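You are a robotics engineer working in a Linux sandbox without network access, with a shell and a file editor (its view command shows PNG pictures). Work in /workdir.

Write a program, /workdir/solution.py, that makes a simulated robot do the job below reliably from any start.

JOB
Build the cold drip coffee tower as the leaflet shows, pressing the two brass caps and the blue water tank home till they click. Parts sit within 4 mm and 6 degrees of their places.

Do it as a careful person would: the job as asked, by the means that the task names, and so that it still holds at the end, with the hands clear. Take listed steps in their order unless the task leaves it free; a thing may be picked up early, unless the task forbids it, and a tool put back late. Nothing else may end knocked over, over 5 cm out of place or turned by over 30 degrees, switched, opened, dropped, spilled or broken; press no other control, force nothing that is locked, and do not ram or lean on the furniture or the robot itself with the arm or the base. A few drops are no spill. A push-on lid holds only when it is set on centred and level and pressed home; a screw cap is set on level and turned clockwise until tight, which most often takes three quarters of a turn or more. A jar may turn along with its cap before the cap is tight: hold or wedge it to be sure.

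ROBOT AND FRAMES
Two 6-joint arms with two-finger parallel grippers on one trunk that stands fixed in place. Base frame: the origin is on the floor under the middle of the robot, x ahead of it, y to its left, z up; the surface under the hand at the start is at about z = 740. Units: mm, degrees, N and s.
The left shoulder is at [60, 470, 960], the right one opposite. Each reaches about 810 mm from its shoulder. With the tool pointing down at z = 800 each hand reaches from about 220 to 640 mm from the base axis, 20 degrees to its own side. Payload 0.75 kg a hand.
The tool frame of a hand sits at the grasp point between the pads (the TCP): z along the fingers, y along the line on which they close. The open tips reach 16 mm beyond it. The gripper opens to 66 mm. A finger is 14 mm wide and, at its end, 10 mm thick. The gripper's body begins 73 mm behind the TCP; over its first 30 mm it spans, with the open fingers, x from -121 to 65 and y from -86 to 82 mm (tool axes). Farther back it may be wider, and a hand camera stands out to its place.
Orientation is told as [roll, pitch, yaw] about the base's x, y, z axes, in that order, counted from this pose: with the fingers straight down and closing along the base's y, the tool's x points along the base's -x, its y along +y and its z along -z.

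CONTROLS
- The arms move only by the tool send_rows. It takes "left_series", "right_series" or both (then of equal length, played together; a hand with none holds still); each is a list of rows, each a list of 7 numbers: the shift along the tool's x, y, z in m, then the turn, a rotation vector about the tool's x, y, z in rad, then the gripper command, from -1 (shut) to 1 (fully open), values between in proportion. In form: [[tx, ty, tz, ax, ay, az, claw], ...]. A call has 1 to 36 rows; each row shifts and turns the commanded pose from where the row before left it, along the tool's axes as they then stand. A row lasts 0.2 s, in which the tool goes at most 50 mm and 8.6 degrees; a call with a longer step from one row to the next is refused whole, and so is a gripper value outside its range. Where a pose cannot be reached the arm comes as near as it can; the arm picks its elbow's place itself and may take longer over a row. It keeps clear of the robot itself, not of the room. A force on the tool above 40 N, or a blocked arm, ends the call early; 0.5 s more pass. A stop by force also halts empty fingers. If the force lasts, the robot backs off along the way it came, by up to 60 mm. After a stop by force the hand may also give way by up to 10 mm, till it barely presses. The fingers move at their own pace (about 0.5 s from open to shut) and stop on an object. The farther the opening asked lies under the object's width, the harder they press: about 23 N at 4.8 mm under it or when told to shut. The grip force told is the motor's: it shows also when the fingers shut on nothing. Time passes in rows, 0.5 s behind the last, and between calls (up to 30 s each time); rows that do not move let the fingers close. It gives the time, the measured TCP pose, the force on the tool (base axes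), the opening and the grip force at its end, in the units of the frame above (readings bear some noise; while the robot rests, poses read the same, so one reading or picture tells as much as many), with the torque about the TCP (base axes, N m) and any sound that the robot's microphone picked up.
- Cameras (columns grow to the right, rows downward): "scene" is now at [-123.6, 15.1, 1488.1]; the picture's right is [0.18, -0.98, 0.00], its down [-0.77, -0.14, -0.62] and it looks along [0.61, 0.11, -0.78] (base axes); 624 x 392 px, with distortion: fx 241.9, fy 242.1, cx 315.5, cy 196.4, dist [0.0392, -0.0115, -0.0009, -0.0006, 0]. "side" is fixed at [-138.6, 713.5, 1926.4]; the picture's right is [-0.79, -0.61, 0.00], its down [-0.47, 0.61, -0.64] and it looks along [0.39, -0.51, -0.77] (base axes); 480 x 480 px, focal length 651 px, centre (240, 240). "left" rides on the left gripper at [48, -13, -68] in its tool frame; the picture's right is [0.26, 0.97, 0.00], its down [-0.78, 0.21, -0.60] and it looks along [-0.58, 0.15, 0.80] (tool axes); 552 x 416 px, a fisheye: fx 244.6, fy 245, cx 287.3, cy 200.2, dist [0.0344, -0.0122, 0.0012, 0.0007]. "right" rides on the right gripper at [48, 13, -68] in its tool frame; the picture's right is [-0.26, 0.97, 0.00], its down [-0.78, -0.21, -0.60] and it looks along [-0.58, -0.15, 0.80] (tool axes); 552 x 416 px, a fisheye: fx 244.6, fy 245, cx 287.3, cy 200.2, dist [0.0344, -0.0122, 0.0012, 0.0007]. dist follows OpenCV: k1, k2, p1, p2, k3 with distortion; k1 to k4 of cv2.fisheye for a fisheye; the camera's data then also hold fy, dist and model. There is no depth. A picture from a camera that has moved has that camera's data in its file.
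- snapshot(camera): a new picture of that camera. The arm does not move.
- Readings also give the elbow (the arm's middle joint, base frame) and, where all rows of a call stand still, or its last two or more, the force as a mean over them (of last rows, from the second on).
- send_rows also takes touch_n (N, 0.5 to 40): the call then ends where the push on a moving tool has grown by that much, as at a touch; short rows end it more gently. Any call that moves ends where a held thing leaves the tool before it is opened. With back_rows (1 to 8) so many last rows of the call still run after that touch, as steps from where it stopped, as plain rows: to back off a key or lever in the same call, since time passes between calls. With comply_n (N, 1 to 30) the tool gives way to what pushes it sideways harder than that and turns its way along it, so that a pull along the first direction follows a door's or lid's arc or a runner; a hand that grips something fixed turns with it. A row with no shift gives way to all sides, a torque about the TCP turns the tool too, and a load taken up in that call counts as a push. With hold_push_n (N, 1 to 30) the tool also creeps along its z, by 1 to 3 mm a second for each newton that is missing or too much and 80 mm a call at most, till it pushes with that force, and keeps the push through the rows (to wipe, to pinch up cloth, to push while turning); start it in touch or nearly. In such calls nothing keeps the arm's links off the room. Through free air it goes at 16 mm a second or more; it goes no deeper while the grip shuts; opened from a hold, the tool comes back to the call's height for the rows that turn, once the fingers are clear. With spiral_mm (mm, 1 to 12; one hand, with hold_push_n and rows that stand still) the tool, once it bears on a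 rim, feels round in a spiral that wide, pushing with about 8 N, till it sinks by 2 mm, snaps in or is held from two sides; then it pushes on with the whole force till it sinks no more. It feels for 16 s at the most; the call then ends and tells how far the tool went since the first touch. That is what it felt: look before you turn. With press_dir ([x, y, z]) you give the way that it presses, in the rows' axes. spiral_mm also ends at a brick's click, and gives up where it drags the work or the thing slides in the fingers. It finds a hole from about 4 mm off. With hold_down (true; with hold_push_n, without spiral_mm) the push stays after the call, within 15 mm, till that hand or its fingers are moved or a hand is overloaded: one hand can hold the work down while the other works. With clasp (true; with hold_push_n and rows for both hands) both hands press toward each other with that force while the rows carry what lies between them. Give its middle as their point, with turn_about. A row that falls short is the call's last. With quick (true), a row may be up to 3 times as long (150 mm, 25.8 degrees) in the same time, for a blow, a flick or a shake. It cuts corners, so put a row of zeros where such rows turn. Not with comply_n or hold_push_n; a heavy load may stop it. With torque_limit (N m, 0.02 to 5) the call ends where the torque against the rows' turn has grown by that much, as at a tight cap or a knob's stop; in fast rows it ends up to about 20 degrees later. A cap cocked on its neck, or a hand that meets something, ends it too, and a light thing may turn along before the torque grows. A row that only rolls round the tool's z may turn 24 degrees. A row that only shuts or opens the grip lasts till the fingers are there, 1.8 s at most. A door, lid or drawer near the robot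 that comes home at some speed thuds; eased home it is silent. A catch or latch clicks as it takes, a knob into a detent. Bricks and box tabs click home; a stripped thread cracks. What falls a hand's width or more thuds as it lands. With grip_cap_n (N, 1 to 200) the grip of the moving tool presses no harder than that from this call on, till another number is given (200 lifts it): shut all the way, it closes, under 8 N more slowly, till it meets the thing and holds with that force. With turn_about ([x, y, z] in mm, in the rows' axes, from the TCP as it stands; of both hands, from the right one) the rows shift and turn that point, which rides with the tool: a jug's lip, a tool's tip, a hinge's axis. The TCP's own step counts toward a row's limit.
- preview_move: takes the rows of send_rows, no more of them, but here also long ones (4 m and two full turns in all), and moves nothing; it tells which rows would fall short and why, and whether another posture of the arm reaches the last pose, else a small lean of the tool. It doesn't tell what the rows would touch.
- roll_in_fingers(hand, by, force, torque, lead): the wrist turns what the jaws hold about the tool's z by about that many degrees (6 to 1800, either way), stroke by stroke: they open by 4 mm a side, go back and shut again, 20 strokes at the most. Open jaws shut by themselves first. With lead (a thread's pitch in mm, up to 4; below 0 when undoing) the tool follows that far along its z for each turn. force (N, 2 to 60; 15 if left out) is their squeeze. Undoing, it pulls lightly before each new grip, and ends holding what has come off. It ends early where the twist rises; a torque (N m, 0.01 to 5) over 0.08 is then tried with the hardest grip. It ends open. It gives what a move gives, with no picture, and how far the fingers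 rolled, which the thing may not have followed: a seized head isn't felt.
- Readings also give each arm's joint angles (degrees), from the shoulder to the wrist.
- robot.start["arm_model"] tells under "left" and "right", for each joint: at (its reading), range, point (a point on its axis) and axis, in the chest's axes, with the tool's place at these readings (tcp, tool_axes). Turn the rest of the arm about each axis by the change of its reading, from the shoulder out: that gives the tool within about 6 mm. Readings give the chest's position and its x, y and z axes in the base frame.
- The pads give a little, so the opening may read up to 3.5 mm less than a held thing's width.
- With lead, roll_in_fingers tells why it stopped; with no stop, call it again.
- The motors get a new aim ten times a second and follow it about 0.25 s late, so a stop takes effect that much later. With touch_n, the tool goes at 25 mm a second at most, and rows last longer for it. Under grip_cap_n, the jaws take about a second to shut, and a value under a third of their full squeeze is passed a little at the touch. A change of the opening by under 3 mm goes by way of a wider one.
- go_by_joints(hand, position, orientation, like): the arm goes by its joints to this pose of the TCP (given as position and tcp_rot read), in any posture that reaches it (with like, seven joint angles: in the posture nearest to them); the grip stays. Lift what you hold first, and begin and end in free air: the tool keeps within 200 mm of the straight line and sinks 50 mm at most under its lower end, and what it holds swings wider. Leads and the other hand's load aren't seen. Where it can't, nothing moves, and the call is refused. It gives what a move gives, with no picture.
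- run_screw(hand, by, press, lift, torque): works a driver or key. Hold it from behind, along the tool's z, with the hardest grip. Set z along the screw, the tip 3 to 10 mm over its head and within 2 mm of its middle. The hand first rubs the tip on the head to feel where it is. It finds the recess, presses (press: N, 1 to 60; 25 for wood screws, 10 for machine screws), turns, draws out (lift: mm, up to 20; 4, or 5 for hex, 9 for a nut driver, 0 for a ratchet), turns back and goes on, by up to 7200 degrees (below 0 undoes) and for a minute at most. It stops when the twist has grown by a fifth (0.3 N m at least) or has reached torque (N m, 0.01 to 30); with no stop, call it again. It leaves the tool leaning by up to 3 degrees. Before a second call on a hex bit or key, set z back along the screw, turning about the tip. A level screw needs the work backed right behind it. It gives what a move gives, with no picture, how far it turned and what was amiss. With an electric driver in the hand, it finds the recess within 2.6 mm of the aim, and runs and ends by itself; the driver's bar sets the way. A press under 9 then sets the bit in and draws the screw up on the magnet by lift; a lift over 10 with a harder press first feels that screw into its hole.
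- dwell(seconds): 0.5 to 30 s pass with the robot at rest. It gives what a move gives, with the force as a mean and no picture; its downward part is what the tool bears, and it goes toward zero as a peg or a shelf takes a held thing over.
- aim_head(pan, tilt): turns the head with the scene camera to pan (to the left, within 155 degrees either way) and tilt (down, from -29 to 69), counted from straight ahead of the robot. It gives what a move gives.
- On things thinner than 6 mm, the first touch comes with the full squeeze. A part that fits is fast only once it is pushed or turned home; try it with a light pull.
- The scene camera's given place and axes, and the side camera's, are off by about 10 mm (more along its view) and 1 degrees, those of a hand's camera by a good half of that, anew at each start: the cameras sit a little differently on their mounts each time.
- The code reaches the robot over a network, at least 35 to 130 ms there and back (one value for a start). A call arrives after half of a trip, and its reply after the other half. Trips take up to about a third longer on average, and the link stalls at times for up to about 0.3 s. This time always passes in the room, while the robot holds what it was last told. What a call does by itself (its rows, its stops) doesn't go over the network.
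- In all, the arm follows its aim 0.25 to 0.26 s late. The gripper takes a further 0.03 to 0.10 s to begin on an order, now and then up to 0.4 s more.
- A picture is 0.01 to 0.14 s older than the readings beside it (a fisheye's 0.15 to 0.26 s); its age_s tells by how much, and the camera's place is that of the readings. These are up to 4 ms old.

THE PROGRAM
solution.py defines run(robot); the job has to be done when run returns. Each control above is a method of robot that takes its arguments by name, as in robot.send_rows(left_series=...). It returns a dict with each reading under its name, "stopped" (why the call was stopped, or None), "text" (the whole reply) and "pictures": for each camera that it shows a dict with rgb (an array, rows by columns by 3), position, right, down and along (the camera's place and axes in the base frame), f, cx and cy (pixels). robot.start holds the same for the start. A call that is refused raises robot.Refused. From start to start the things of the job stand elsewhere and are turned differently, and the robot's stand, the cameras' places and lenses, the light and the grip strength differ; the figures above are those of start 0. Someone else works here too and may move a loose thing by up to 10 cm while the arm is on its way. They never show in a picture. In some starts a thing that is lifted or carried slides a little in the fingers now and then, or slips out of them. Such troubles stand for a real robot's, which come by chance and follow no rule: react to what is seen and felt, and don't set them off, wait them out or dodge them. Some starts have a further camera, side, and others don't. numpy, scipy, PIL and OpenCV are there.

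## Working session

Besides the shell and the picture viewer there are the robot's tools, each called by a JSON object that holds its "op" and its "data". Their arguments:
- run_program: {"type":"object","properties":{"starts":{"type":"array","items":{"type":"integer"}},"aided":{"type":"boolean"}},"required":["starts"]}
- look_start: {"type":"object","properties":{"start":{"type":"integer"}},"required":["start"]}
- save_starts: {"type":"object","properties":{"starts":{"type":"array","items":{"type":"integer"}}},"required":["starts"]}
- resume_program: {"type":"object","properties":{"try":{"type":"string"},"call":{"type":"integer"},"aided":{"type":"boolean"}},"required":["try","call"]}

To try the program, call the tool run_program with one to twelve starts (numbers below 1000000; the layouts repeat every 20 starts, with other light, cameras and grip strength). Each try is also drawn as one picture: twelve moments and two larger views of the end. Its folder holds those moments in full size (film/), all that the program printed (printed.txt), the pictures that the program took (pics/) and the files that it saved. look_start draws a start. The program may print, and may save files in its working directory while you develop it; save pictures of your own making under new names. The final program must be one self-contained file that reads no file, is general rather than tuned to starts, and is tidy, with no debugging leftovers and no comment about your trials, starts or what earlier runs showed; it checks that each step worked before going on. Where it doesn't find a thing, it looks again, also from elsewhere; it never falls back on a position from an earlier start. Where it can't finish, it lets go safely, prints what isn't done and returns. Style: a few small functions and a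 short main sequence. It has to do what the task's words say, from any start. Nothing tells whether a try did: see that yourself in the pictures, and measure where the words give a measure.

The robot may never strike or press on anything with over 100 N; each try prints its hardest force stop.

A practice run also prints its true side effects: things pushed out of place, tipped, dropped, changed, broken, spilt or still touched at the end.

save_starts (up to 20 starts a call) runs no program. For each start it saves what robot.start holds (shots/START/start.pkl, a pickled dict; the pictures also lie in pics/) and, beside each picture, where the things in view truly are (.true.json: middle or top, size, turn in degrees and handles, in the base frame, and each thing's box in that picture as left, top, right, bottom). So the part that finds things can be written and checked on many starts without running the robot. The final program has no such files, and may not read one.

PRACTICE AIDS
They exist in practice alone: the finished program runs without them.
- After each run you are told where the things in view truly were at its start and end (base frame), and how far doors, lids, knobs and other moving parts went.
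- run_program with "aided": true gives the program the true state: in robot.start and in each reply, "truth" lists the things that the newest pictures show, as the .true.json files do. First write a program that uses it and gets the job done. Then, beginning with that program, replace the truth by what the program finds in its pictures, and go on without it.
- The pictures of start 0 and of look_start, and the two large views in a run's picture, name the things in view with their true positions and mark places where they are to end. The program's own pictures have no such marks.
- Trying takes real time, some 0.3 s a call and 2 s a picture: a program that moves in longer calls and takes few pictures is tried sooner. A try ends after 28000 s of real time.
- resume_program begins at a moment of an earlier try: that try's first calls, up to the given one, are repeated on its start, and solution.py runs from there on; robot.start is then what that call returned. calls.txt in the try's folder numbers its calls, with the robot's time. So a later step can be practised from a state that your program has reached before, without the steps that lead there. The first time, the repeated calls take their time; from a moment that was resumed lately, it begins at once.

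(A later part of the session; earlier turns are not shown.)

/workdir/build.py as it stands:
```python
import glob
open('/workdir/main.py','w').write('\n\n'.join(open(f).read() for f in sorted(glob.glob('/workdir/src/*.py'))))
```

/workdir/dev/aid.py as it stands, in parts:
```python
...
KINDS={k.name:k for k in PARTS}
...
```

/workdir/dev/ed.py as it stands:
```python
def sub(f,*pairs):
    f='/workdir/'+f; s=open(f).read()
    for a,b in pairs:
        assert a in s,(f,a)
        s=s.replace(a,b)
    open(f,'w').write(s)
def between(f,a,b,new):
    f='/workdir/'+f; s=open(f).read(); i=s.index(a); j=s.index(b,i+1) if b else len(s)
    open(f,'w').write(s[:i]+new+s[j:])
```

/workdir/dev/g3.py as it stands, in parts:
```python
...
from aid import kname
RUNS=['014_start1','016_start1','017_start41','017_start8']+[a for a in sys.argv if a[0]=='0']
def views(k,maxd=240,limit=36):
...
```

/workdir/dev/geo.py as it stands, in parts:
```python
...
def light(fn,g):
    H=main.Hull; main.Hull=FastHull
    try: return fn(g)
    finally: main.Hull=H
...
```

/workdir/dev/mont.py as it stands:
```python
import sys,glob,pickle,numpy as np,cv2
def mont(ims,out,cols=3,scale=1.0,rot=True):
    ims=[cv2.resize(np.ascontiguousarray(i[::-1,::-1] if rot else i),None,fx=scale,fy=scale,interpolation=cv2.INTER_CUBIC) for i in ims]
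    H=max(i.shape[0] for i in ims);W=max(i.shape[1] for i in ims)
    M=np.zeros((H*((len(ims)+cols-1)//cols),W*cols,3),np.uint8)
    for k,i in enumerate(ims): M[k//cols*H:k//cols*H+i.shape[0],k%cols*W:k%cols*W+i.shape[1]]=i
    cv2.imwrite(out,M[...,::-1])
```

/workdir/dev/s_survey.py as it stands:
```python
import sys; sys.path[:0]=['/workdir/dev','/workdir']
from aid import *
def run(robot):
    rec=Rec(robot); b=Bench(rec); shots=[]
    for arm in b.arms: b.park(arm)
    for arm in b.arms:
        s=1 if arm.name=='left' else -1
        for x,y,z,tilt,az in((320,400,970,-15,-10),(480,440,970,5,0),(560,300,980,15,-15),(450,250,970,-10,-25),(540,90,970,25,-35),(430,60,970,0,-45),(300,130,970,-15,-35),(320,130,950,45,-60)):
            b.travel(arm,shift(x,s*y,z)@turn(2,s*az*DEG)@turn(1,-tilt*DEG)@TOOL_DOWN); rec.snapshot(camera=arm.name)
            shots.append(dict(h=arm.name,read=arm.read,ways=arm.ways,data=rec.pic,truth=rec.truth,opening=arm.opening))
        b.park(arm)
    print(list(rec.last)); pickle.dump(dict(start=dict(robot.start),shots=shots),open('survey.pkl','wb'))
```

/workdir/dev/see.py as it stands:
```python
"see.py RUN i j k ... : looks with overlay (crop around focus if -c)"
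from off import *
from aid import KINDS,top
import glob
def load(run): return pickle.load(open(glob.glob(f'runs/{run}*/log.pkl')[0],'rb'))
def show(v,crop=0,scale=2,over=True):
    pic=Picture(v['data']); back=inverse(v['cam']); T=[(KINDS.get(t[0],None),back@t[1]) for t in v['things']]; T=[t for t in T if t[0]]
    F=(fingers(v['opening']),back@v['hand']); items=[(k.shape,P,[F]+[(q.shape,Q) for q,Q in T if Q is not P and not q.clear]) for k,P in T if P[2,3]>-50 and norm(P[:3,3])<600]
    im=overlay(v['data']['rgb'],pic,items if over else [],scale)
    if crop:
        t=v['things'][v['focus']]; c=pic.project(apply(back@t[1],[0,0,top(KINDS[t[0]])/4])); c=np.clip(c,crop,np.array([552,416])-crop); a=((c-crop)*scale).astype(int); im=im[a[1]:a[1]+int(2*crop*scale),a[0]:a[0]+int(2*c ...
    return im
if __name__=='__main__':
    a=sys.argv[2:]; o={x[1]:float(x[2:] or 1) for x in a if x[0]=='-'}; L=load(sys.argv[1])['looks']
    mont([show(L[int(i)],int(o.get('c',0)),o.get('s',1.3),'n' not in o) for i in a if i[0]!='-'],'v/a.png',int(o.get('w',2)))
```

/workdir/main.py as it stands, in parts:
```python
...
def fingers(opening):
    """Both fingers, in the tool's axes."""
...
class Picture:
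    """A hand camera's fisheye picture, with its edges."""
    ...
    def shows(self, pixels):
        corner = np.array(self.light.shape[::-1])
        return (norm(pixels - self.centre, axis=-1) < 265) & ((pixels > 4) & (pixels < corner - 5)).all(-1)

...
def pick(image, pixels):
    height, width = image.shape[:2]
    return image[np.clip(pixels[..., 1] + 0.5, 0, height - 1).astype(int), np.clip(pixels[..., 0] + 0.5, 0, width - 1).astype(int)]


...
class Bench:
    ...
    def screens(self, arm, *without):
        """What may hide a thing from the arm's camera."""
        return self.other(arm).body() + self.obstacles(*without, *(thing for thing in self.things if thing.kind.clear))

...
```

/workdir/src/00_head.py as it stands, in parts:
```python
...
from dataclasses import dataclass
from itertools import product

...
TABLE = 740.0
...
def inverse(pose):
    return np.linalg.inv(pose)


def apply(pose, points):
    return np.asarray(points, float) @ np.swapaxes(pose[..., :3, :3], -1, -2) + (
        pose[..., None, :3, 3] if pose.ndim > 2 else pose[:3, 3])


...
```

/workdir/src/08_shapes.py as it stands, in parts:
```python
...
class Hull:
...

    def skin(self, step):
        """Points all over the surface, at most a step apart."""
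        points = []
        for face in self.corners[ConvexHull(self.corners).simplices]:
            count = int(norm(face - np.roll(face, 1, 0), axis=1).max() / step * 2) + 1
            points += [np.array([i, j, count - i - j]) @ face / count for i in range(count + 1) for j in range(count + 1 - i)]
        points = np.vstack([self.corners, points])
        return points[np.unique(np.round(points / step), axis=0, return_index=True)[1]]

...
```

{"op": "run_program", "data": {"starts": [100,104,106,118,110,114,109,117], "aided": true}}

```text
start 100: the program ran to its end; ended at 64 s after 38 calls; force stops 0; side effects: none; picture: runs/019_start100/film.png
truly, at the start (base frame, mm): coffee tower base middle [426.0, -60.0, 759.0], turned -90.0 degrees; dark tower post middle [630.0, 231.0, 811.0], turned -80.0 degrees; pale tower post middle [650.0, 117.0, 802.0], turned -80.0 degrees; dark tower post middle [640.0, 174.0, 811.0], turned -80.0 degrees; pale tower post middle [660.0, 60.0, 802.0], turned -80.0 degrees; dark tower shelf middle [504.0, -349.0, 758.0], turned -90.0 degrees; pale tower shelf middle [594.0, -349.0, 758.0], turned -90.0 degrees; small glass beaker middle [313.0, -185.0, 775.0], turned 157.0 degrees; amber coffee funnel middle [355.0, 420.0, 770.0], turned -51.0 degrees; steel filter disc middle [348.0, 276.0, 754.0], turned -102.0 degrees; white drip dish middle [535.0, 8.0, 748.0], turned 24.0 degrees; brass drip nozzle middle [358.0, -313.0, 753.0], turned 148.0 degrees; wooden tank lid middle [553.0, 127.0, 753.0], turned -175.0 degrees; brass post cap middle [310.0, -64.0, 750.0], turned -24.0 degrees; brass post cap middle [596.0, -111.0, 750.0], turned 174.0 degrees; blue water tank middle [272.0, -365.0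, 768.0], turned -112.0 degrees
truly, at the end (base frame, mm): coffee tower base middle [426.0, -60.0, 759.0], turned -90.0 degrees; dark tower post middle [630.0, 231.0, 811.0], turned -80.0 degrees; pale tower post middle [650.0, 117.0, 802.0], turned -80.0 degrees; dark tower post middle [640.0, 174.0, 811.0], turned -80.0 degrees; pale tower post middle [660.0, 60.0, 802.0], turned -80.0 degrees; dark tower shelf middle [504.0, -349.0, 758.0], turned -90.0 degrees; pale tower shelf middle [594.0, -349.0, 758.0], turned -90.0 degrees; small glass beaker middle [313.0, -185.0, 775.0], turned 157.0 degrees; amber coffee funnel middle [355.0, 420.0, 770.0], turned -51.0 degrees; steel filter disc middle [348.0, 276.0, 754.0], turned -102.0 degrees; white drip dish middle [535.0, 8.0, 748.0], turned 24.0 degrees; brass drip nozzle middle [358.0, -313.0, 753.0], turned 148.0 degrees; wooden tank lid middle [553.0, 127.0, 753.0], turned -175.0 degrees; brass post cap middle [310.0, -64.0, 750.0], turned -24.0 degrees; brass post cap middle [596.0, -111.0, 750.0], turned 174.0 degrees; blue water tank middle [272.0, -365.0, 768.0], turned -112.0 degrees
['stopped', 'text', 't', 'left_position', 'left_tcp_rot', 'left_force', 'left_moment', 'left_opening', 'left_grip_force', 'left_joint angles', 'left_elbow', 'right_position', 'right_tcp_rot', 'right_force', 'right_moment', 'right_opening', 'right_grip_force', 'right_joint angles', 'right_elbow', "right joints allow a turn about the tool's z of", 'chest position', 'chest axes', 'head pan, tilt', 'truth', 'pictures']

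start 104: the program ran to its end; ended at 61 s after 38 calls; force stops 0; side effects: none; picture: runs/019_start104/film.png
truly, at the start (base frame, mm): coffee tower base middle [452.0, -145.0, 759.0], turned -23.0 degrees; dark tower post middle [622.0, 316.0, 811.0], turned -92.0 degrees; pale tower post middle [619.0, 200.0, 802.0], turned -92.0 degrees; dark tower post middle [621.0, 258.0, 811.0], turned -92.0 degrees; pale tower post middle [617.0, 142.0, 802.0], turned -92.0 degrees; dark tower shelf middle [498.0, -365.0, 758.0], turned -97.0 degrees; pale tower shelf middle [588.0, -376.0, 758.0], turned -97.0 degrees; small glass beaker middle [355.0, 316.0, 775.0], turned -78.0 degrees; amber coffee funnel middle [440.0, 261.0, 770.0], turned -170.0 degrees; steel filter disc middle [483.0, 65.0, 754.0], turned 10.0 degrees; white drip dish middle [634.0, -44.0, 748.0], turned 25.0 degrees; brass drip nozzle middle [305.0, -307.0, 757.0], turned -115.0 degrees; wooden tank lid middle [421.0, 159.0, 753.0], turned -180.0 degrees; brass post cap middle [307.0, -373.0, 750.0], turned 45.0 degrees; brass post cap middle [333.0, -13.0, 750.0], turned -130.0 degrees; blue water tank middle [284.0, -468.0, 768.0], turned 107.0 degrees
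truly, at the end (base frame, mm): coffee tower base middle [452.0, -145.0, 759.0], turned -23.0 degrees; dark tower post middle [622.0, 316.0, 811.0], turned -92.0 degrees; pale tower post middle [619.0, 200.0, 802.0], turned -92.0 degrees; dark tower post middle [621.0, 258.0, 811.0], turned -92.0 degrees; pale tower post middle [617.0, 142.0, 802.0], turned -92.0 degrees; dark tower shelf middle [498.0, -365.0, 758.0], turned -97.0 degrees; pale tower shelf middle [588.0, -376.0, 758.0], turned -97.0 degrees; small glass beaker middle [355.0, 316.0, 775.0], turned -78.0 degrees; amber coffee funnel middle [440.0, 261.0, 770.0], turned -170.0 degrees; steel filter disc middle [483.0, 65.0, 754.0], turned 10.0 degrees; white drip dish middle [634.0, -44.0, 748.0], turned 25.0 degrees; brass drip nozzle middle [305.0, -307.0, 757.0], turned -115.0 degrees; wooden tank lid middle [421.0, 159.0, 753.0], turned -180.0 degrees; brass post cap middle [307.0, -373.0, 750.0], turned 45.0 degrees; brass post cap middle [333.0, -13.0, 750.0], turned -130.0 degrees; blue water tank middle [284.0, -468.0, 768.0], turned 107.0 degrees
['stopped', 'text', 't', 'left_position', 'left_tcp_rot', 'left_force', 'left_moment', 'left_opening', 'left_grip_force', 'left_joint angles', 'left_elbow', 'right_position', 'right_tcp_rot', 'right_force', 'right_moment', 'right_opening', 'right_grip_force', 'right_joint angles', 'right_elbow', "right joints allow a turn about the tool's z of", 'chest position', 'chest axes', 'head pan, tilt', 'truth', 'pictures']

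start 106: the program ran to its end; ended at 61 s after 38 calls; force stops 0; side effects: none; picture: runs/019_start106/film.png
truly, at the start (base frame, mm): coffee tower base middle [428.0, -21.0, 759.0], turned -85.0 degrees; dark tower post middle [483.0, 314.0, 811.0], turned -89.0 degrees; pale tower post middle [485.0, 198.0, 802.0], turned -89.0 degrees; dark tower post middle [484.0, 256.0, 811.0], turned -89.0 degrees; pale tower post middle [486.0, 140.0, 802.0], turned -89.0 degrees; dark tower shelf middle [489.0, -366.0, 758.0], turned -96.0 degrees; pale tower shelf middle [578.0, -375.0, 758.0], turned -96.0 degrees; small glass beaker middle [579.0, 43.0, 775.0], turned 31.0 degrees; amber coffee funnel middle [386.0, 157.0, 770.0], turned 57.0 degrees; steel filter disc middle [335.0, 409.0, 754.0], turned 61.0 degrees; white drip dish middle [636.0, 233.0, 748.0], turned 168.0 degrees; brass drip nozzle middle [304.0, -86.0, 757.0], turned 102.0 degrees; wooden tank lid middle [467.0, 443.0, 753.0], turned -12.0 degrees; brass post cap middle [323.0, 79.0, 750.0], turned -162.0 degrees; brass post cap middle [401.0, -430.0, 750.0], turned -22.0 degrees; blue water tank middle [285.0, -369.0, 768.0], turned -33.0 degrees
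truly, at the end (base frame, mm): coffee tower base middle [428.0, -21.0, 759.0], turned -85.0 degrees; dark tower post middle [483.0, 314.0, 811.0], turned -89.0 degrees; pale tower post middle [485.0, 198.0, 802.0], turned -89.0 degrees; dark tower post middle [484.0, 256.0, 811.0], turned -89.0 degrees; pale tower post middle [486.0, 140.0, 802.0], turned -89.0 degrees; dark tower shelf middle [489.0, -366.0, 758.0], turned -96.0 degrees; pale tower shelf middle [578.0, -375.0, 758.0], turned -96.0 degrees; small glass beaker middle [579.0, 43.0, 775.0], turned 31.0 degrees; amber coffee funnel middle [386.0, 157.0, 770.0], turned 57.0 degrees; steel filter disc middle [335.0, 409.0, 754.0], turned 61.0 degrees; white drip dish middle [636.0, 233.0, 748.0], turned 168.0 degrees; brass drip nozzle middle [304.0, -86.0, 757.0], turned 102.0 degrees; wooden tank lid middle [467.0, 443.0, 753.0], turned -12.0 degrees; brass post cap middle [323.0, 79.0, 750.0], turned -162.0 degrees; brass post cap middle [401.0, -430.0, 750.0], turned -22.0 degrees; blue water tank middle [285.0, -369.0, 768.0], turned -33.0 degrees
['stopped', 'text', 't', 'left_position', 'left_tcp_rot', 'left_force', 'left_moment', 'left_opening', 'left_grip_force', 'left_joint angles', 'left_elbow', 'right_position', 'right_tcp_rot', 'right_force', 'right_moment', 'right_opening', 'right_grip_force', 'right_joint angles', 'right_elbow', "right joints allow a turn about the tool's z of", 'chest position', 'chest axes', 'head pan, tilt', 'truth', 'pictures']

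start 118: the program ran to its end; ended at 60 s after 38 calls; force stops 0; side effects: none; picture: runs/019_start118/film.png
truly, at the start (base frame, mm): coffee tower base middle [446.0, -71.0, 759.0], turned 14.0 degrees; dark tower post middle [642.0, 202.0, 811.0], turned -94.0 degrees; pale tower post middle [634.0, 86.0, 802.0], turned -94.0 degrees; dark tower post middle [638.0, 144.0, 811.0], turned -94.0 degrees; pale tower post middle [629.0, 29.0, 802.0], turned -94.0 degrees; dark tower shelf middle [490.0, -395.0, 758.0], turned -87.0 degrees; pale tower shelf middle [580.0, -390.0, 758.0], turned -87.0 degrees; small glass beaker middle [422.0, 350.0, 775.0], turned -96.0 degrees; amber coffee funnel middle [410.0, 77.0, 770.0], turned -83.0 degrees; steel filter disc middle [347.0, 298.0, 754.0], turned -8.0 degrees; white drip dish middle [653.0, 299.0, 748.0], turned -124.0 degrees; brass drip nozzle middle [411.0, -528.0, 757.0], turned 18.0 degrees; wooden tank lid middle [550.0, 86.0, 753.0], turned 95.0 degrees; brass post cap middle [284.0, -371.0, 750.0], turned 105.0 degrees; brass post cap middle [321.0, -276.0, 750.0], turned -6.0 degrees; blue water tank middle [326.0, -364.0, 773.0], turned 93.0 degrees
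truly, at the end (base frame, mm): coffee tower base middle [446.0, -71.0, 759.0], turned 14.0 degrees; dark tower post middle [642.0, 202.0, 811.0], turned -94.0 degrees; pale tower post middle [634.0, 86.0, 802.0], turned -94.0 degrees; dark tower post middle [638.0, 144.0, 811.0], turned -94.0 degrees; pale tower post middle [629.0, 29.0, 802.0], turned -94.0 degrees; dark tower shelf middle [490.0, -395.0, 758.0], turned -87.0 degrees; pale tower shelf middle [580.0, -390.0, 758.0], turned -87.0 degrees; small glass beaker middle [422.0, 350.0, 775.0], turned -96.0 degrees; amber coffee funnel middle [410.0, 77.0, 770.0], turned -83.0 degrees; steel filter disc middle [347.0, 298.0, 754.0], turned -8.0 degrees; white drip dish middle [653.0, 299.0, 748.0], turned -124.0 degrees; brass drip nozzle middle [411.0, -528.0, 757.0], turned 18.0 degrees; wooden tank lid middle [550.0, 86.0, 753.0], turned 95.0 degrees; brass post cap middle [284.0, -371.0, 750.0], turned 105.0 degrees; brass post cap middle [321.0, -276.0, 750.0], turned -6.0 degrees; blue water tank middle [326.0, -364.0, 773.0], turned 93.0 degrees
['stopped', 'text', 't', 'left_position', 'left_tcp_rot', 'left_force', 'left_moment', 'left_opening', 'left_grip_force', 'left_joint angles', 'left_elbow', 'right_position', 'right_tcp_rot', 'right_force', 'right_moment', 'right_opening', 'right_grip_force', 'right_joint angles', 'right_elbow', "right joints allow a turn about the tool's z of", 'chest position', 'chest axes', 'head pan, tilt', 'truth', 'pictures']

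start 110: the program ran to its end; ended at 59 s after 38 calls; force stops 0; side effects: none; picture: runs/019_start110/film.png
truly, at the start (base frame, mm): coffee tower base middle [384.0, -84.0, 759.0], turned 34.0 degrees; dark tower post middle [570.0, 326.0, 811.0], turned -90.0 degrees; pale tower post middle [570.0, 210.0, 802.0], turned -90.0 degrees; dark tower post middle [570.0, 268.0, 811.0], turned -90.0 degrees; pale tower post middle [570.0, 152.0, 802.0], turned -90.0 degrees; dark tower shelf middle [504.0, -358.0, 758.0], turned -89.0 degrees; pale tower shelf middle [594.0, -356.0, 758.0], turned -89.0 degrees; small glass beaker middle [379.0, 316.0, 775.0], turned 123.0 degrees; amber coffee funnel middle [365.0, 129.0, 770.0], turned -30.0 degrees; steel filter disc middle [451.0, 99.0, 754.0], turned -20.0 degrees; white drip dish middle [547.0, 81.0, 748.0], turned 88.0 degrees; brass drip nozzle middle [485.0, -225.0, 757.0], turned 165.0 degrees; wooden tank lid middle [676.0, 200.0, 753.0], turned 129.0 degrees; brass post cap middle [564.0, -11.0, 750.0], turned -91.0 degrees; brass post cap middle [350.0, -224.0, 750.0], turned 23.0 degrees; blue water tank middle [329.0, -361.0, 776.0], turned 105.0 degrees
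truly, at the end (base frame, mm): coffee tower base middle [384.0, -84.0, 759.0], turned 34.0 degrees; dark tower post middle [570.0, 326.0, 811.0], turned -90.0 degrees; pale tower post middle [570.0, 210.0, 802.0], turned -90.0 degrees; dark tower post middle [570.0, 268.0, 811.0], turned -90.0 degrees; pale tower post middle [570.0, 152.0, 802.0], turned -90.0 degrees; dark tower shelf middle [504.0, -358.0, 758.0], turned -89.0 degrees; pale tower shelf middle [594.0, -356.0, 758.0], turned -89.0 degrees; small glass beaker middle [379.0, 316.0, 775.0], turned 123.0 degrees; amber coffee funnel middle [365.0, 129.0, 770.0], turned -30.0 degrees; steel filter disc middle [451.0, 99.0, 754.0], turned -20.0 degrees; white drip dish middle [547.0, 81.0, 748.0], turned 88.0 degrees; brass drip nozzle middle [485.0, -225.0, 757.0], turned 165.0 degrees; wooden tank lid middle [676.0, 200.0, 753.0], turned 129.0 degrees; brass post cap middle [564.0, -11.0, 750.0], turned -91.0 degrees; brass post cap middle [350.0, -224.0, 750.0], turned 23.0 degrees; blue water tank middle [329.0, -361.0, 776.0], turned 105.0 degrees
['stopped', 'text', 't', 'left_position', 'left_tcp_rot', 'left_force', 'left_moment', 'left_opening', 'left_grip_force', 'left_joint angles', 'left_elbow', 'right_position', 'right_tcp_rot', 'right_force', 'right_moment', 'right_opening', 'right_grip_force', 'right_joint angles', 'right_elbow', "right joints allow a turn about the tool's z of", 'chest position', 'chest axes', 'head pan, tilt', 'truth', 'pictures']

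start 114: the program ran to its end; ended at 60 s after 38 calls; force stops 0; side effects: none; picture: runs/019_start114/film.png
truly, at the start (base frame, mm): coffee tower base middle [422.0, -30.0, 759.0], turned 142.0 degrees; dark tower post middle [556.0, 327.0, 811.0], turned -90.0 degrees; pale tower post middle [556.0, 211.0, 802.0], turned -90.0 degrees; dark tower post middle [556.0, 269.0, 811.0], turned -90.0 degrees; pale tower post middle [556.0, 153.0, 802.0], turned -90.0 degrees; dark tower shelf middle [482.0, -367.0, 758.0], turned -84.0 degrees; pale tower shelf middle [572.0, -359.0, 758.0], turned -84.0 degrees; small glass beaker middle [429.0, 132.0, 775.0], turned 141.0 degrees; amber coffee funnel middle [383.0, 279.0, 770.0], turned 36.0 degrees; steel filter disc middle [484.0, 289.0, 754.0], turned 17.0 degrees; white drip dish middle [448.0, 403.0, 748.0], turned 163.0 degrees; brass drip nozzle middle [553.0, -198.0, 757.0], turned 20.0 degrees; wooden tank lid middle [650.0, 247.0, 753.0], turned 72.0 degrees; brass post cap middle [336.0, -215.0, 750.0], turned 61.0 degrees; brass post cap middle [290.0, -188.0, 750.0], turned -75.0 degrees; blue water tank middle [312.0, -373.0, 776.0], turned -23.0 degrees
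truly, at the end (base frame, mm): coffee tower base middle [422.0, -30.0, 759.0], turned 142.0 degrees; dark tower post middle [556.0, 327.0, 811.0], turned -90.0 degrees; pale tower post middle [556.0, 211.0, 802.0], turned -90.0 degrees; dark tower post middle [556.0, 269.0, 811.0], turned -90.0 degrees; pale tower post middle [556.0, 153.0, 802.0], turned -90.0 degrees; dark tower shelf middle [482.0, -367.0, 758.0], turned -84.0 degrees; pale tower shelf middle [572.0, -359.0, 758.0], turned -84.0 degrees; small glass beaker middle [429.0, 132.0, 775.0], turned 141.0 degrees; amber coffee funnel middle [383.0, 279.0, 770.0], turned 36.0 degrees; steel filter disc middle [484.0, 289.0, 754.0], turned 17.0 degrees; white drip dish middle [448.0, 403.0, 748.0], turned 163.0 degrees; brass drip nozzle middle [553.0, -198.0, 757.0], turned 20.0 degrees; wooden tank lid middle [650.0, 247.0, 753.0], turned 72.0 degrees; brass post cap middle [336.0, -215.0, 750.0], turned 61.0 degrees; brass post cap middle [290.0, -188.0, 750.0], turned -75.0 degrees; blue water tank middle [312.0, -373.0, 776.0], turned -23.0 degrees
['stopped', 'text', 't', 'left_position', 'left_tcp_rot', 'left_force', 'left_moment', 'left_opening', 'left_grip_force', 'left_joint angles', 'left_elbow', 'right_position', 'right_tcp_rot', 'right_force', 'right_moment', 'right_opening', 'right_grip_force', 'right_joint angles', 'right_elbow', "right joints allow a turn about the tool's z of", 'chest position', 'chest axes', 'head pan, tilt', 'truth', 'pictures']

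start 109: the program ran to its end; ended at 62 s after 38 calls; force stops 0; side effects: none; picture: runs/019_start109/film.png
truly, at the start (base frame, mm): coffee tower base middle [473.0, -77.0, 759.0], turned -179.0 degrees; dark tower post middle [384.0, 205.0, 811.0], turned -89.0 degrees; pale tower post middle [387.0, 89.0, 802.0], turned -89.0 degrees; dark tower post middle [386.0, 147.0, 811.0], turned -89.0 degrees; pale tower post middle [389.0, 31.0, 802.0], turned -89.0 degrees; dark tower shelf middle [457.0, -480.0, 758.0], turned -97.0 degrees; pale tower shelf middle [546.0, -490.0, 758.0], turned -97.0 degrees; small glass beaker middle [283.0, 196.0, 775.0], turned 116.0 degrees; amber coffee funnel middle [306.0, 54.0, 770.0], turned -128.0 degrees; steel filter disc middle [437.0, 328.0, 754.0], turned -37.0 degrees; white drip dish middle [616.0, 188.0, 748.0], turned -97.0 degrees; brass drip nozzle middle [533.0, -222.0, 757.0], turned 171.0 degrees; wooden tank lid middle [264.0, -69.0, 753.0], turned 73.0 degrees; brass post cap middle [295.0, -181.0, 750.0], turned 147.0 degrees; brass post cap middle [402.0, -335.0, 750.0], turned 92.0 degrees; blue water tank middle [428.0, -264.0, 776.0], turned -16.0 degrees
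truly, at the end (base frame, mm): coffee tower base middle [473.0, -77.0, 759.0], turned -179.0 degrees; dark tower post middle [384.0, 205.0, 811.0], turned -89.0 degrees; pale tower post middle [387.0, 89.0, 802.0], turned -89.0 degrees; dark tower post middle [386.0, 147.0, 811.0], turned -89.0 degrees; pale tower post middle [389.0, 31.0, 802.0], turned -89.0 degrees; dark tower shelf middle [457.0, -480.0, 758.0], turned -97.0 degrees; pale tower shelf middle [546.0, -490.0, 758.0], turned -97.0 degrees; small glass beaker middle [283.0, 196.0, 775.0], turned 116.0 degrees; amber coffee funnel middle [306.0, 54.0, 770.0], turned -128.0 degrees; steel filter disc middle [437.0, 328.0, 754.0], turned -37.0 degrees; white drip dish middle [616.0, 188.0, 748.0], turned -97.0 degrees; brass drip nozzle middle [533.0, -222.0, 757.0], turned 171.0 degrees; wooden tank lid middle [264.0, -69.0, 753.0], turned 73.0 degrees; brass post cap middle [295.0, -181.0, 750.0], turned 147.0 degrees; brass post cap middle [402.0, -335.0, 750.0], turned 92.0 degrees; blue water tank middle [428.0, -264.0, 776.0], turned -16.0 degrees
['stopped', 'text', 't', 'left_position', 'left_tcp_rot', 'left_force', 'left_moment', 'left_opening', 'left_grip_force', 'left_joint angles', 'left_elbow', 'right_position', 'right_tcp_rot', 'right_force', 'right_moment', 'right_opening', 'right_grip_force', 'right_joint angles', 'right_elbow', "right joints allow a turn about the tool's z of", 'chest position', 'chest axes', 'head pan, tilt', 'truth', 'pictures']

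start 117: the program ran to its end; ended at 62 s after 38 calls; force stops 0; side effects: none; picture: runs/019_start117/film.png
truly, at the start (base frame, mm): coffee tower base middle [500.0, -135.0, 759.0], turned -180.0 degrees; dark tower post middle [657.0, 242.0, 811.0], turned -73.0 degrees; pale tower post middle [691.0, 131.0, 802.0], turned -73.0 degrees; dark tower post middle [674.0, 187.0, 811.0], turned -73.0 degrees; pale tower post middle [708.0, 76.0, 802.0], turned -73.0 degrees; dark tower shelf middle [497.0, -353.0, 758.0], turned -91.0 degrees; pale tower shelf middle [587.0, -354.0, 758.0], turned -91.0 degrees; small glass beaker middle [321.0, -118.0, 775.0], turned 83.0 degrees; amber coffee funnel middle [402.0, 274.0, 770.0], turned 119.0 degrees; steel filter disc middle [528.0, 173.0, 754.0], turned 35.0 degrees; white drip dish middle [295.0, 311.0, 748.0], turned -18.0 degrees; brass drip nozzle middle [339.0, 29.0, 757.0], turned 7.0 degrees; wooden tank lid middle [655.0, 427.0, 753.0], turned 44.0 degrees; brass post cap middle [424.0, -232.0, 750.0], turned 8.0 degrees; brass post cap middle [604.0, 5.0, 750.0], turned 170.0 degrees; blue water tank middle [326.0, -409.0, 776.0], turned -38.0 degrees
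truly, at the end (base frame, mm): coffee tower base middle [500.0, -135.0, 759.0], turned -180.0 degrees; dark tower post middle [657.0, 242.0, 811.0], turned -73.0 degrees; pale tower post middle [691.0, 131.0, 802.0], turned -73.0 degrees; dark tower post middle [674.0, 187.0, 811.0], turned -73.0 degrees; pale tower post middle [708.0, 76.0, 802.0], turned -73.0 degrees; dark tower shelf middle [497.0, -353.0, 758.0], turned -91.0 degrees; pale tower shelf middle [587.0, -354.0, 758.0], turned -91.0 degrees; small glass beaker middle [321.0, -118.0, 775.0], turned 83.0 degrees; amber coffee funnel middle [402.0, 274.0, 770.0], turned 119.0 degrees; steel filter disc middle [528.0, 173.0, 754.0], turned 35.0 degrees; white drip dish middle [295.0, 311.0, 748.0], turned -18.0 degrees; brass drip nozzle middle [339.0, 29.0, 757.0], turned 7.0 degrees; wooden tank lid middle [655.0, 427.0, 753.0], turned 44.0 degrees; brass post cap middle [424.0, -232.0, 750.0], turned 8.0 degrees; brass post cap middle [604.0, 5.0, 750.0], turned 170.0 degrees; blue water tank middle [326.0, -409.0, 776.0], turned -38.0 degrees
['stopped', 'text', 't', 'left_position', 'left_tcp_rot', 'left_force', 'left_moment', 'left_opening', 'left_grip_force', 'left_joint angles', 'left_elbow', 'right_position', 'right_tcp_rot', 'right_force', 'right_moment', 'right_opening', 'right_grip_force', 'right_joint angles', 'right_elbow', "right joints allow a turn about the tool's z of", 'chest position', 'chest axes', 'head pan, tilt', 'truth', 'pictures']
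```

```bash
cd /workdir
python3 - <<'E'
import sys,pickle; sys.path[:0]=['dev']
from mont import mont
S=pickle.load(open('runs/019_start118/survey.pkl','rb'))['shots']
mont([s['data']['rgb'] for s in S],'v/a.png',4,0.62)
E
```

```text
(no output)
```

View /workdir/v/a.png

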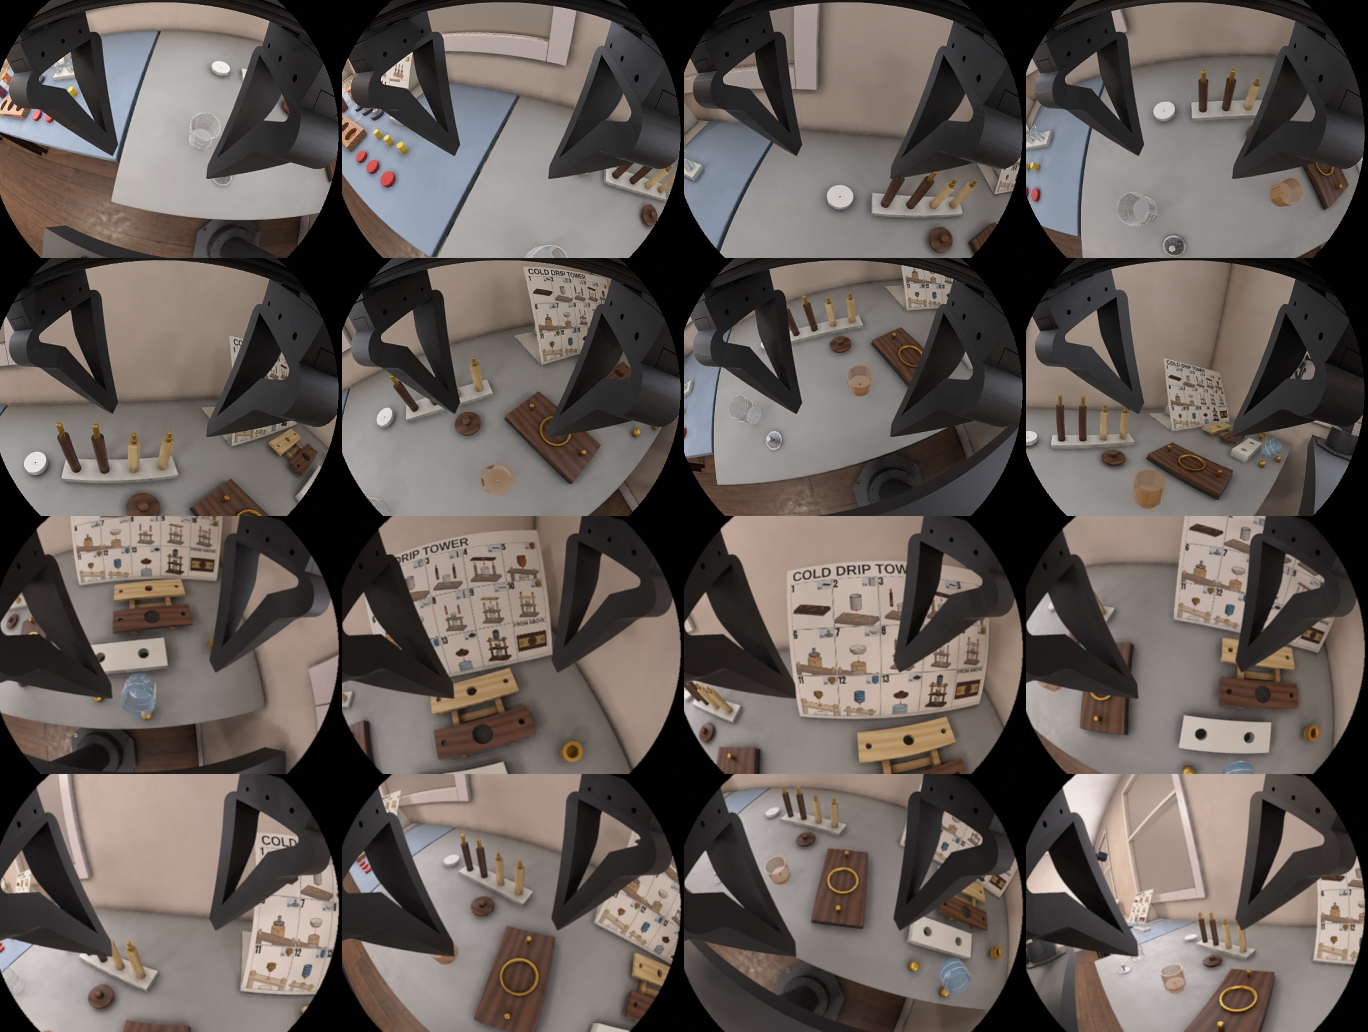

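```bash
cd /workdir; cat > src/25_find.py <<'E'
# ---------------------------------------------------------------- finding things

SPOTS = np.array(list(product(range(230, 770, 4), range(-680, 600, 4), [TABLE])))


class View:
    """A picture from a known place: its colours told against the table's, and which pixels are not yet spoken for."""

    def __init__(self, picture, camera, screens):
        self.picture, self.camera, self.back, self.screens = picture, camera, inverse(camera), []
        self.free = np.uint8(picture.shows(np.indices(picture.light.shape)[::-1].transpose(1, 2, 0)))
        for shape, pose in screens:
            self.cover(shape, pose)
        red, green, blue = np.moveaxis(np.log(picture.rgb + 6), -1, 0)
        self.tints = np.dstack([red - green, blue - green, green])
        pixels, free = self.project(SPOTS[np.abs(SPOTS[:, :2] - [500, -50]).max(1) < 450])
        seen = pick(self.tints, pixels[free]) if free.any() else self.tints.reshape(-1, 3)
        usual = np.median(seen, 0)
        self.tints -= np.median(seen[np.argsort(norm((seen - usual) * [5, 5, 1], axis=1))[:len(seen) // 2 + 1]], 0)

    def cover(self, shape, pose):
        self.screens.append((shape, self.back @ pose))
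        for hull in shape.hulls:
            points = apply(self.back @ pose, hull.skin(20))
            points = points[points[:, 2] > 0.2 * norm(points, axis=1)]
            if len(points):
                cv2.fillConvexPoly(self.free, cv2.convexHull(np.int32(self.picture.project(points).round())), 0)

    def project(self, points):
        """Pixels for points in the base frame, and whether they are free and near enough to tell."""
        points = apply(self.back, points)
        pixels = self.picture.project(points)
        return pixels, (pick(self.free, pixels) > 0) & (norm(points, axis=-1) < 480)
E
python3 - <<'E'
import sys; sys.path[:0]=['dev']
from ed import *
sub('src/08_shapes.py',("        points = []\n        for face","        points = []\n        for face"),("    def skin(self, step):","    @cache\n    def skin(self, step):"))
sub('src/00_head.py',("from itertools","from functools import cache\nfrom itertools"))
E
python3 build.py; cat > dev/c1.py <<'E'
from see import *
import collections
D=collections.defaultdict(list)
for r in ['016_start1','017_start41','018_start2','018_start3','018_start8','018_start13']:
    for v in load(r)['looks'][:8]:
        V=View(Picture(v['data']),v['cam'],[(fingers(v['opening']),v['hand'])])
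        for t in v['things']:
            if t[0] in KINDS and t[2] and t[2]>.35:
                k=KINDS[t[0]]; p=np.vstack([h.skin(6) for h in k.shape.hulls]); c=p.mean(0); px,f=V.project(apply(t[1],c+(p-c)*.8))
                if f.mean()>.9: x=pick(V.tints,px[f]); D[k.name].append(np.r_[np.median(x,0),np.subtract(*np.percentile(x,[84,16],0))/2])
for k,x in D.items(): x=np.array(x); print(k.ljust(11),len(x),'med',np.median(x[:,:3],0),'min',x[:,:3].min(0),'max',x[:,:3].max(0),'within',np.median(x[:,3:],0))
E
python3 dev/c1.py
```

```text
pale post   19 med [ 0.1 -0.3 -0.1] min [ 0.1 -0.3 -0.2] max [ 0.2 -0.2  0. ] within [0.  0.1 0.1]
filter      14 med [ 0.   0.  -0.1] min [-0.   0.  -0.3] max [0.  0.  0.3] within [0.  0.  0.2]
cap         40 med [ 0.2 -0.7 -0.1] min [ 0.2 -0.7 -0.6] max [ 0.2 -0.4  0.1] within [0.  0.1 0.3]
funnel      18 med [ 0.2 -0.2 -0.1] min [ 0.1 -0.2 -0.3] max [ 0.2 -0.1 -0. ] within [0.1 0.1 0.1]
nozzle      17 med [ 0.2 -0.8 -0.1] min [ 0.2 -0.8 -0.5] max [ 0.3 -0.7 -0. ] within [0.  0.1 0.3]
lid         15 med [ 0.3 -0.2 -0.7] min [ 0.2 -0.2 -0.8] max [ 0.3 -0.1 -0.4] within [0.  0.  0.1]
dark post   19 med [ 0.3 -0.2 -1. ] min [ 0.2 -0.3 -1.1] max [ 0.3 -0.1 -0.6] within [0.1 0.1 0.2]
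dish        12 med [0.  0.  0.4] min [-0.  -0.   0.3] max [0.  0.  0.6] within [0. 0. 0.]
beaker      10 med [-0.   0.   0.1] min [-0.  0.  0.] max [-0.   0.   0.1] within [0.  0.  0.1]
tank        11 med [-0.1  0.1  0. ] min [-0.2  0.1 -0.1] max [-0.1  0.1  0.1] within [0.  0.  0.1]
pale shelf  16 med [ 0.1 -0.3  0.1] min [ 0.1 -0.3  0. ] max [ 0.1 -0.3  0.2] within [0.  0.  0.1]
dark shelf  15 med [ 0.3 -0.2 -0.7] min [ 0.2 -0.2 -0.8] max [ 0.3 -0.1 -0.5] within [0.  0.  0.1]
base        11 med [ 0.3 -0.1 -0.7] min [ 0.2 -0.2 -0.9] max [ 0.3 -0.1 -0.5] within [0.  0.1 0.1]
```

```bash
cd /workdir && ls && wc -l src/*.py
```

```text
__pycache__
build.py
dev
main.py
pics
runs
shots
solution.py
src
start0
tr.py
v
   90 src/00_head.py
   60 src/05_belief.py
   91 src/08_shapes.py
  191 src/10_arm.py
   83 src/15_kinds.py
  165 src/20_picture.py
   33 src/25_find.py
  177 src/30_plan.py
   66 src/40_bench.py
  174 src/50_job.py
 1130 total
```

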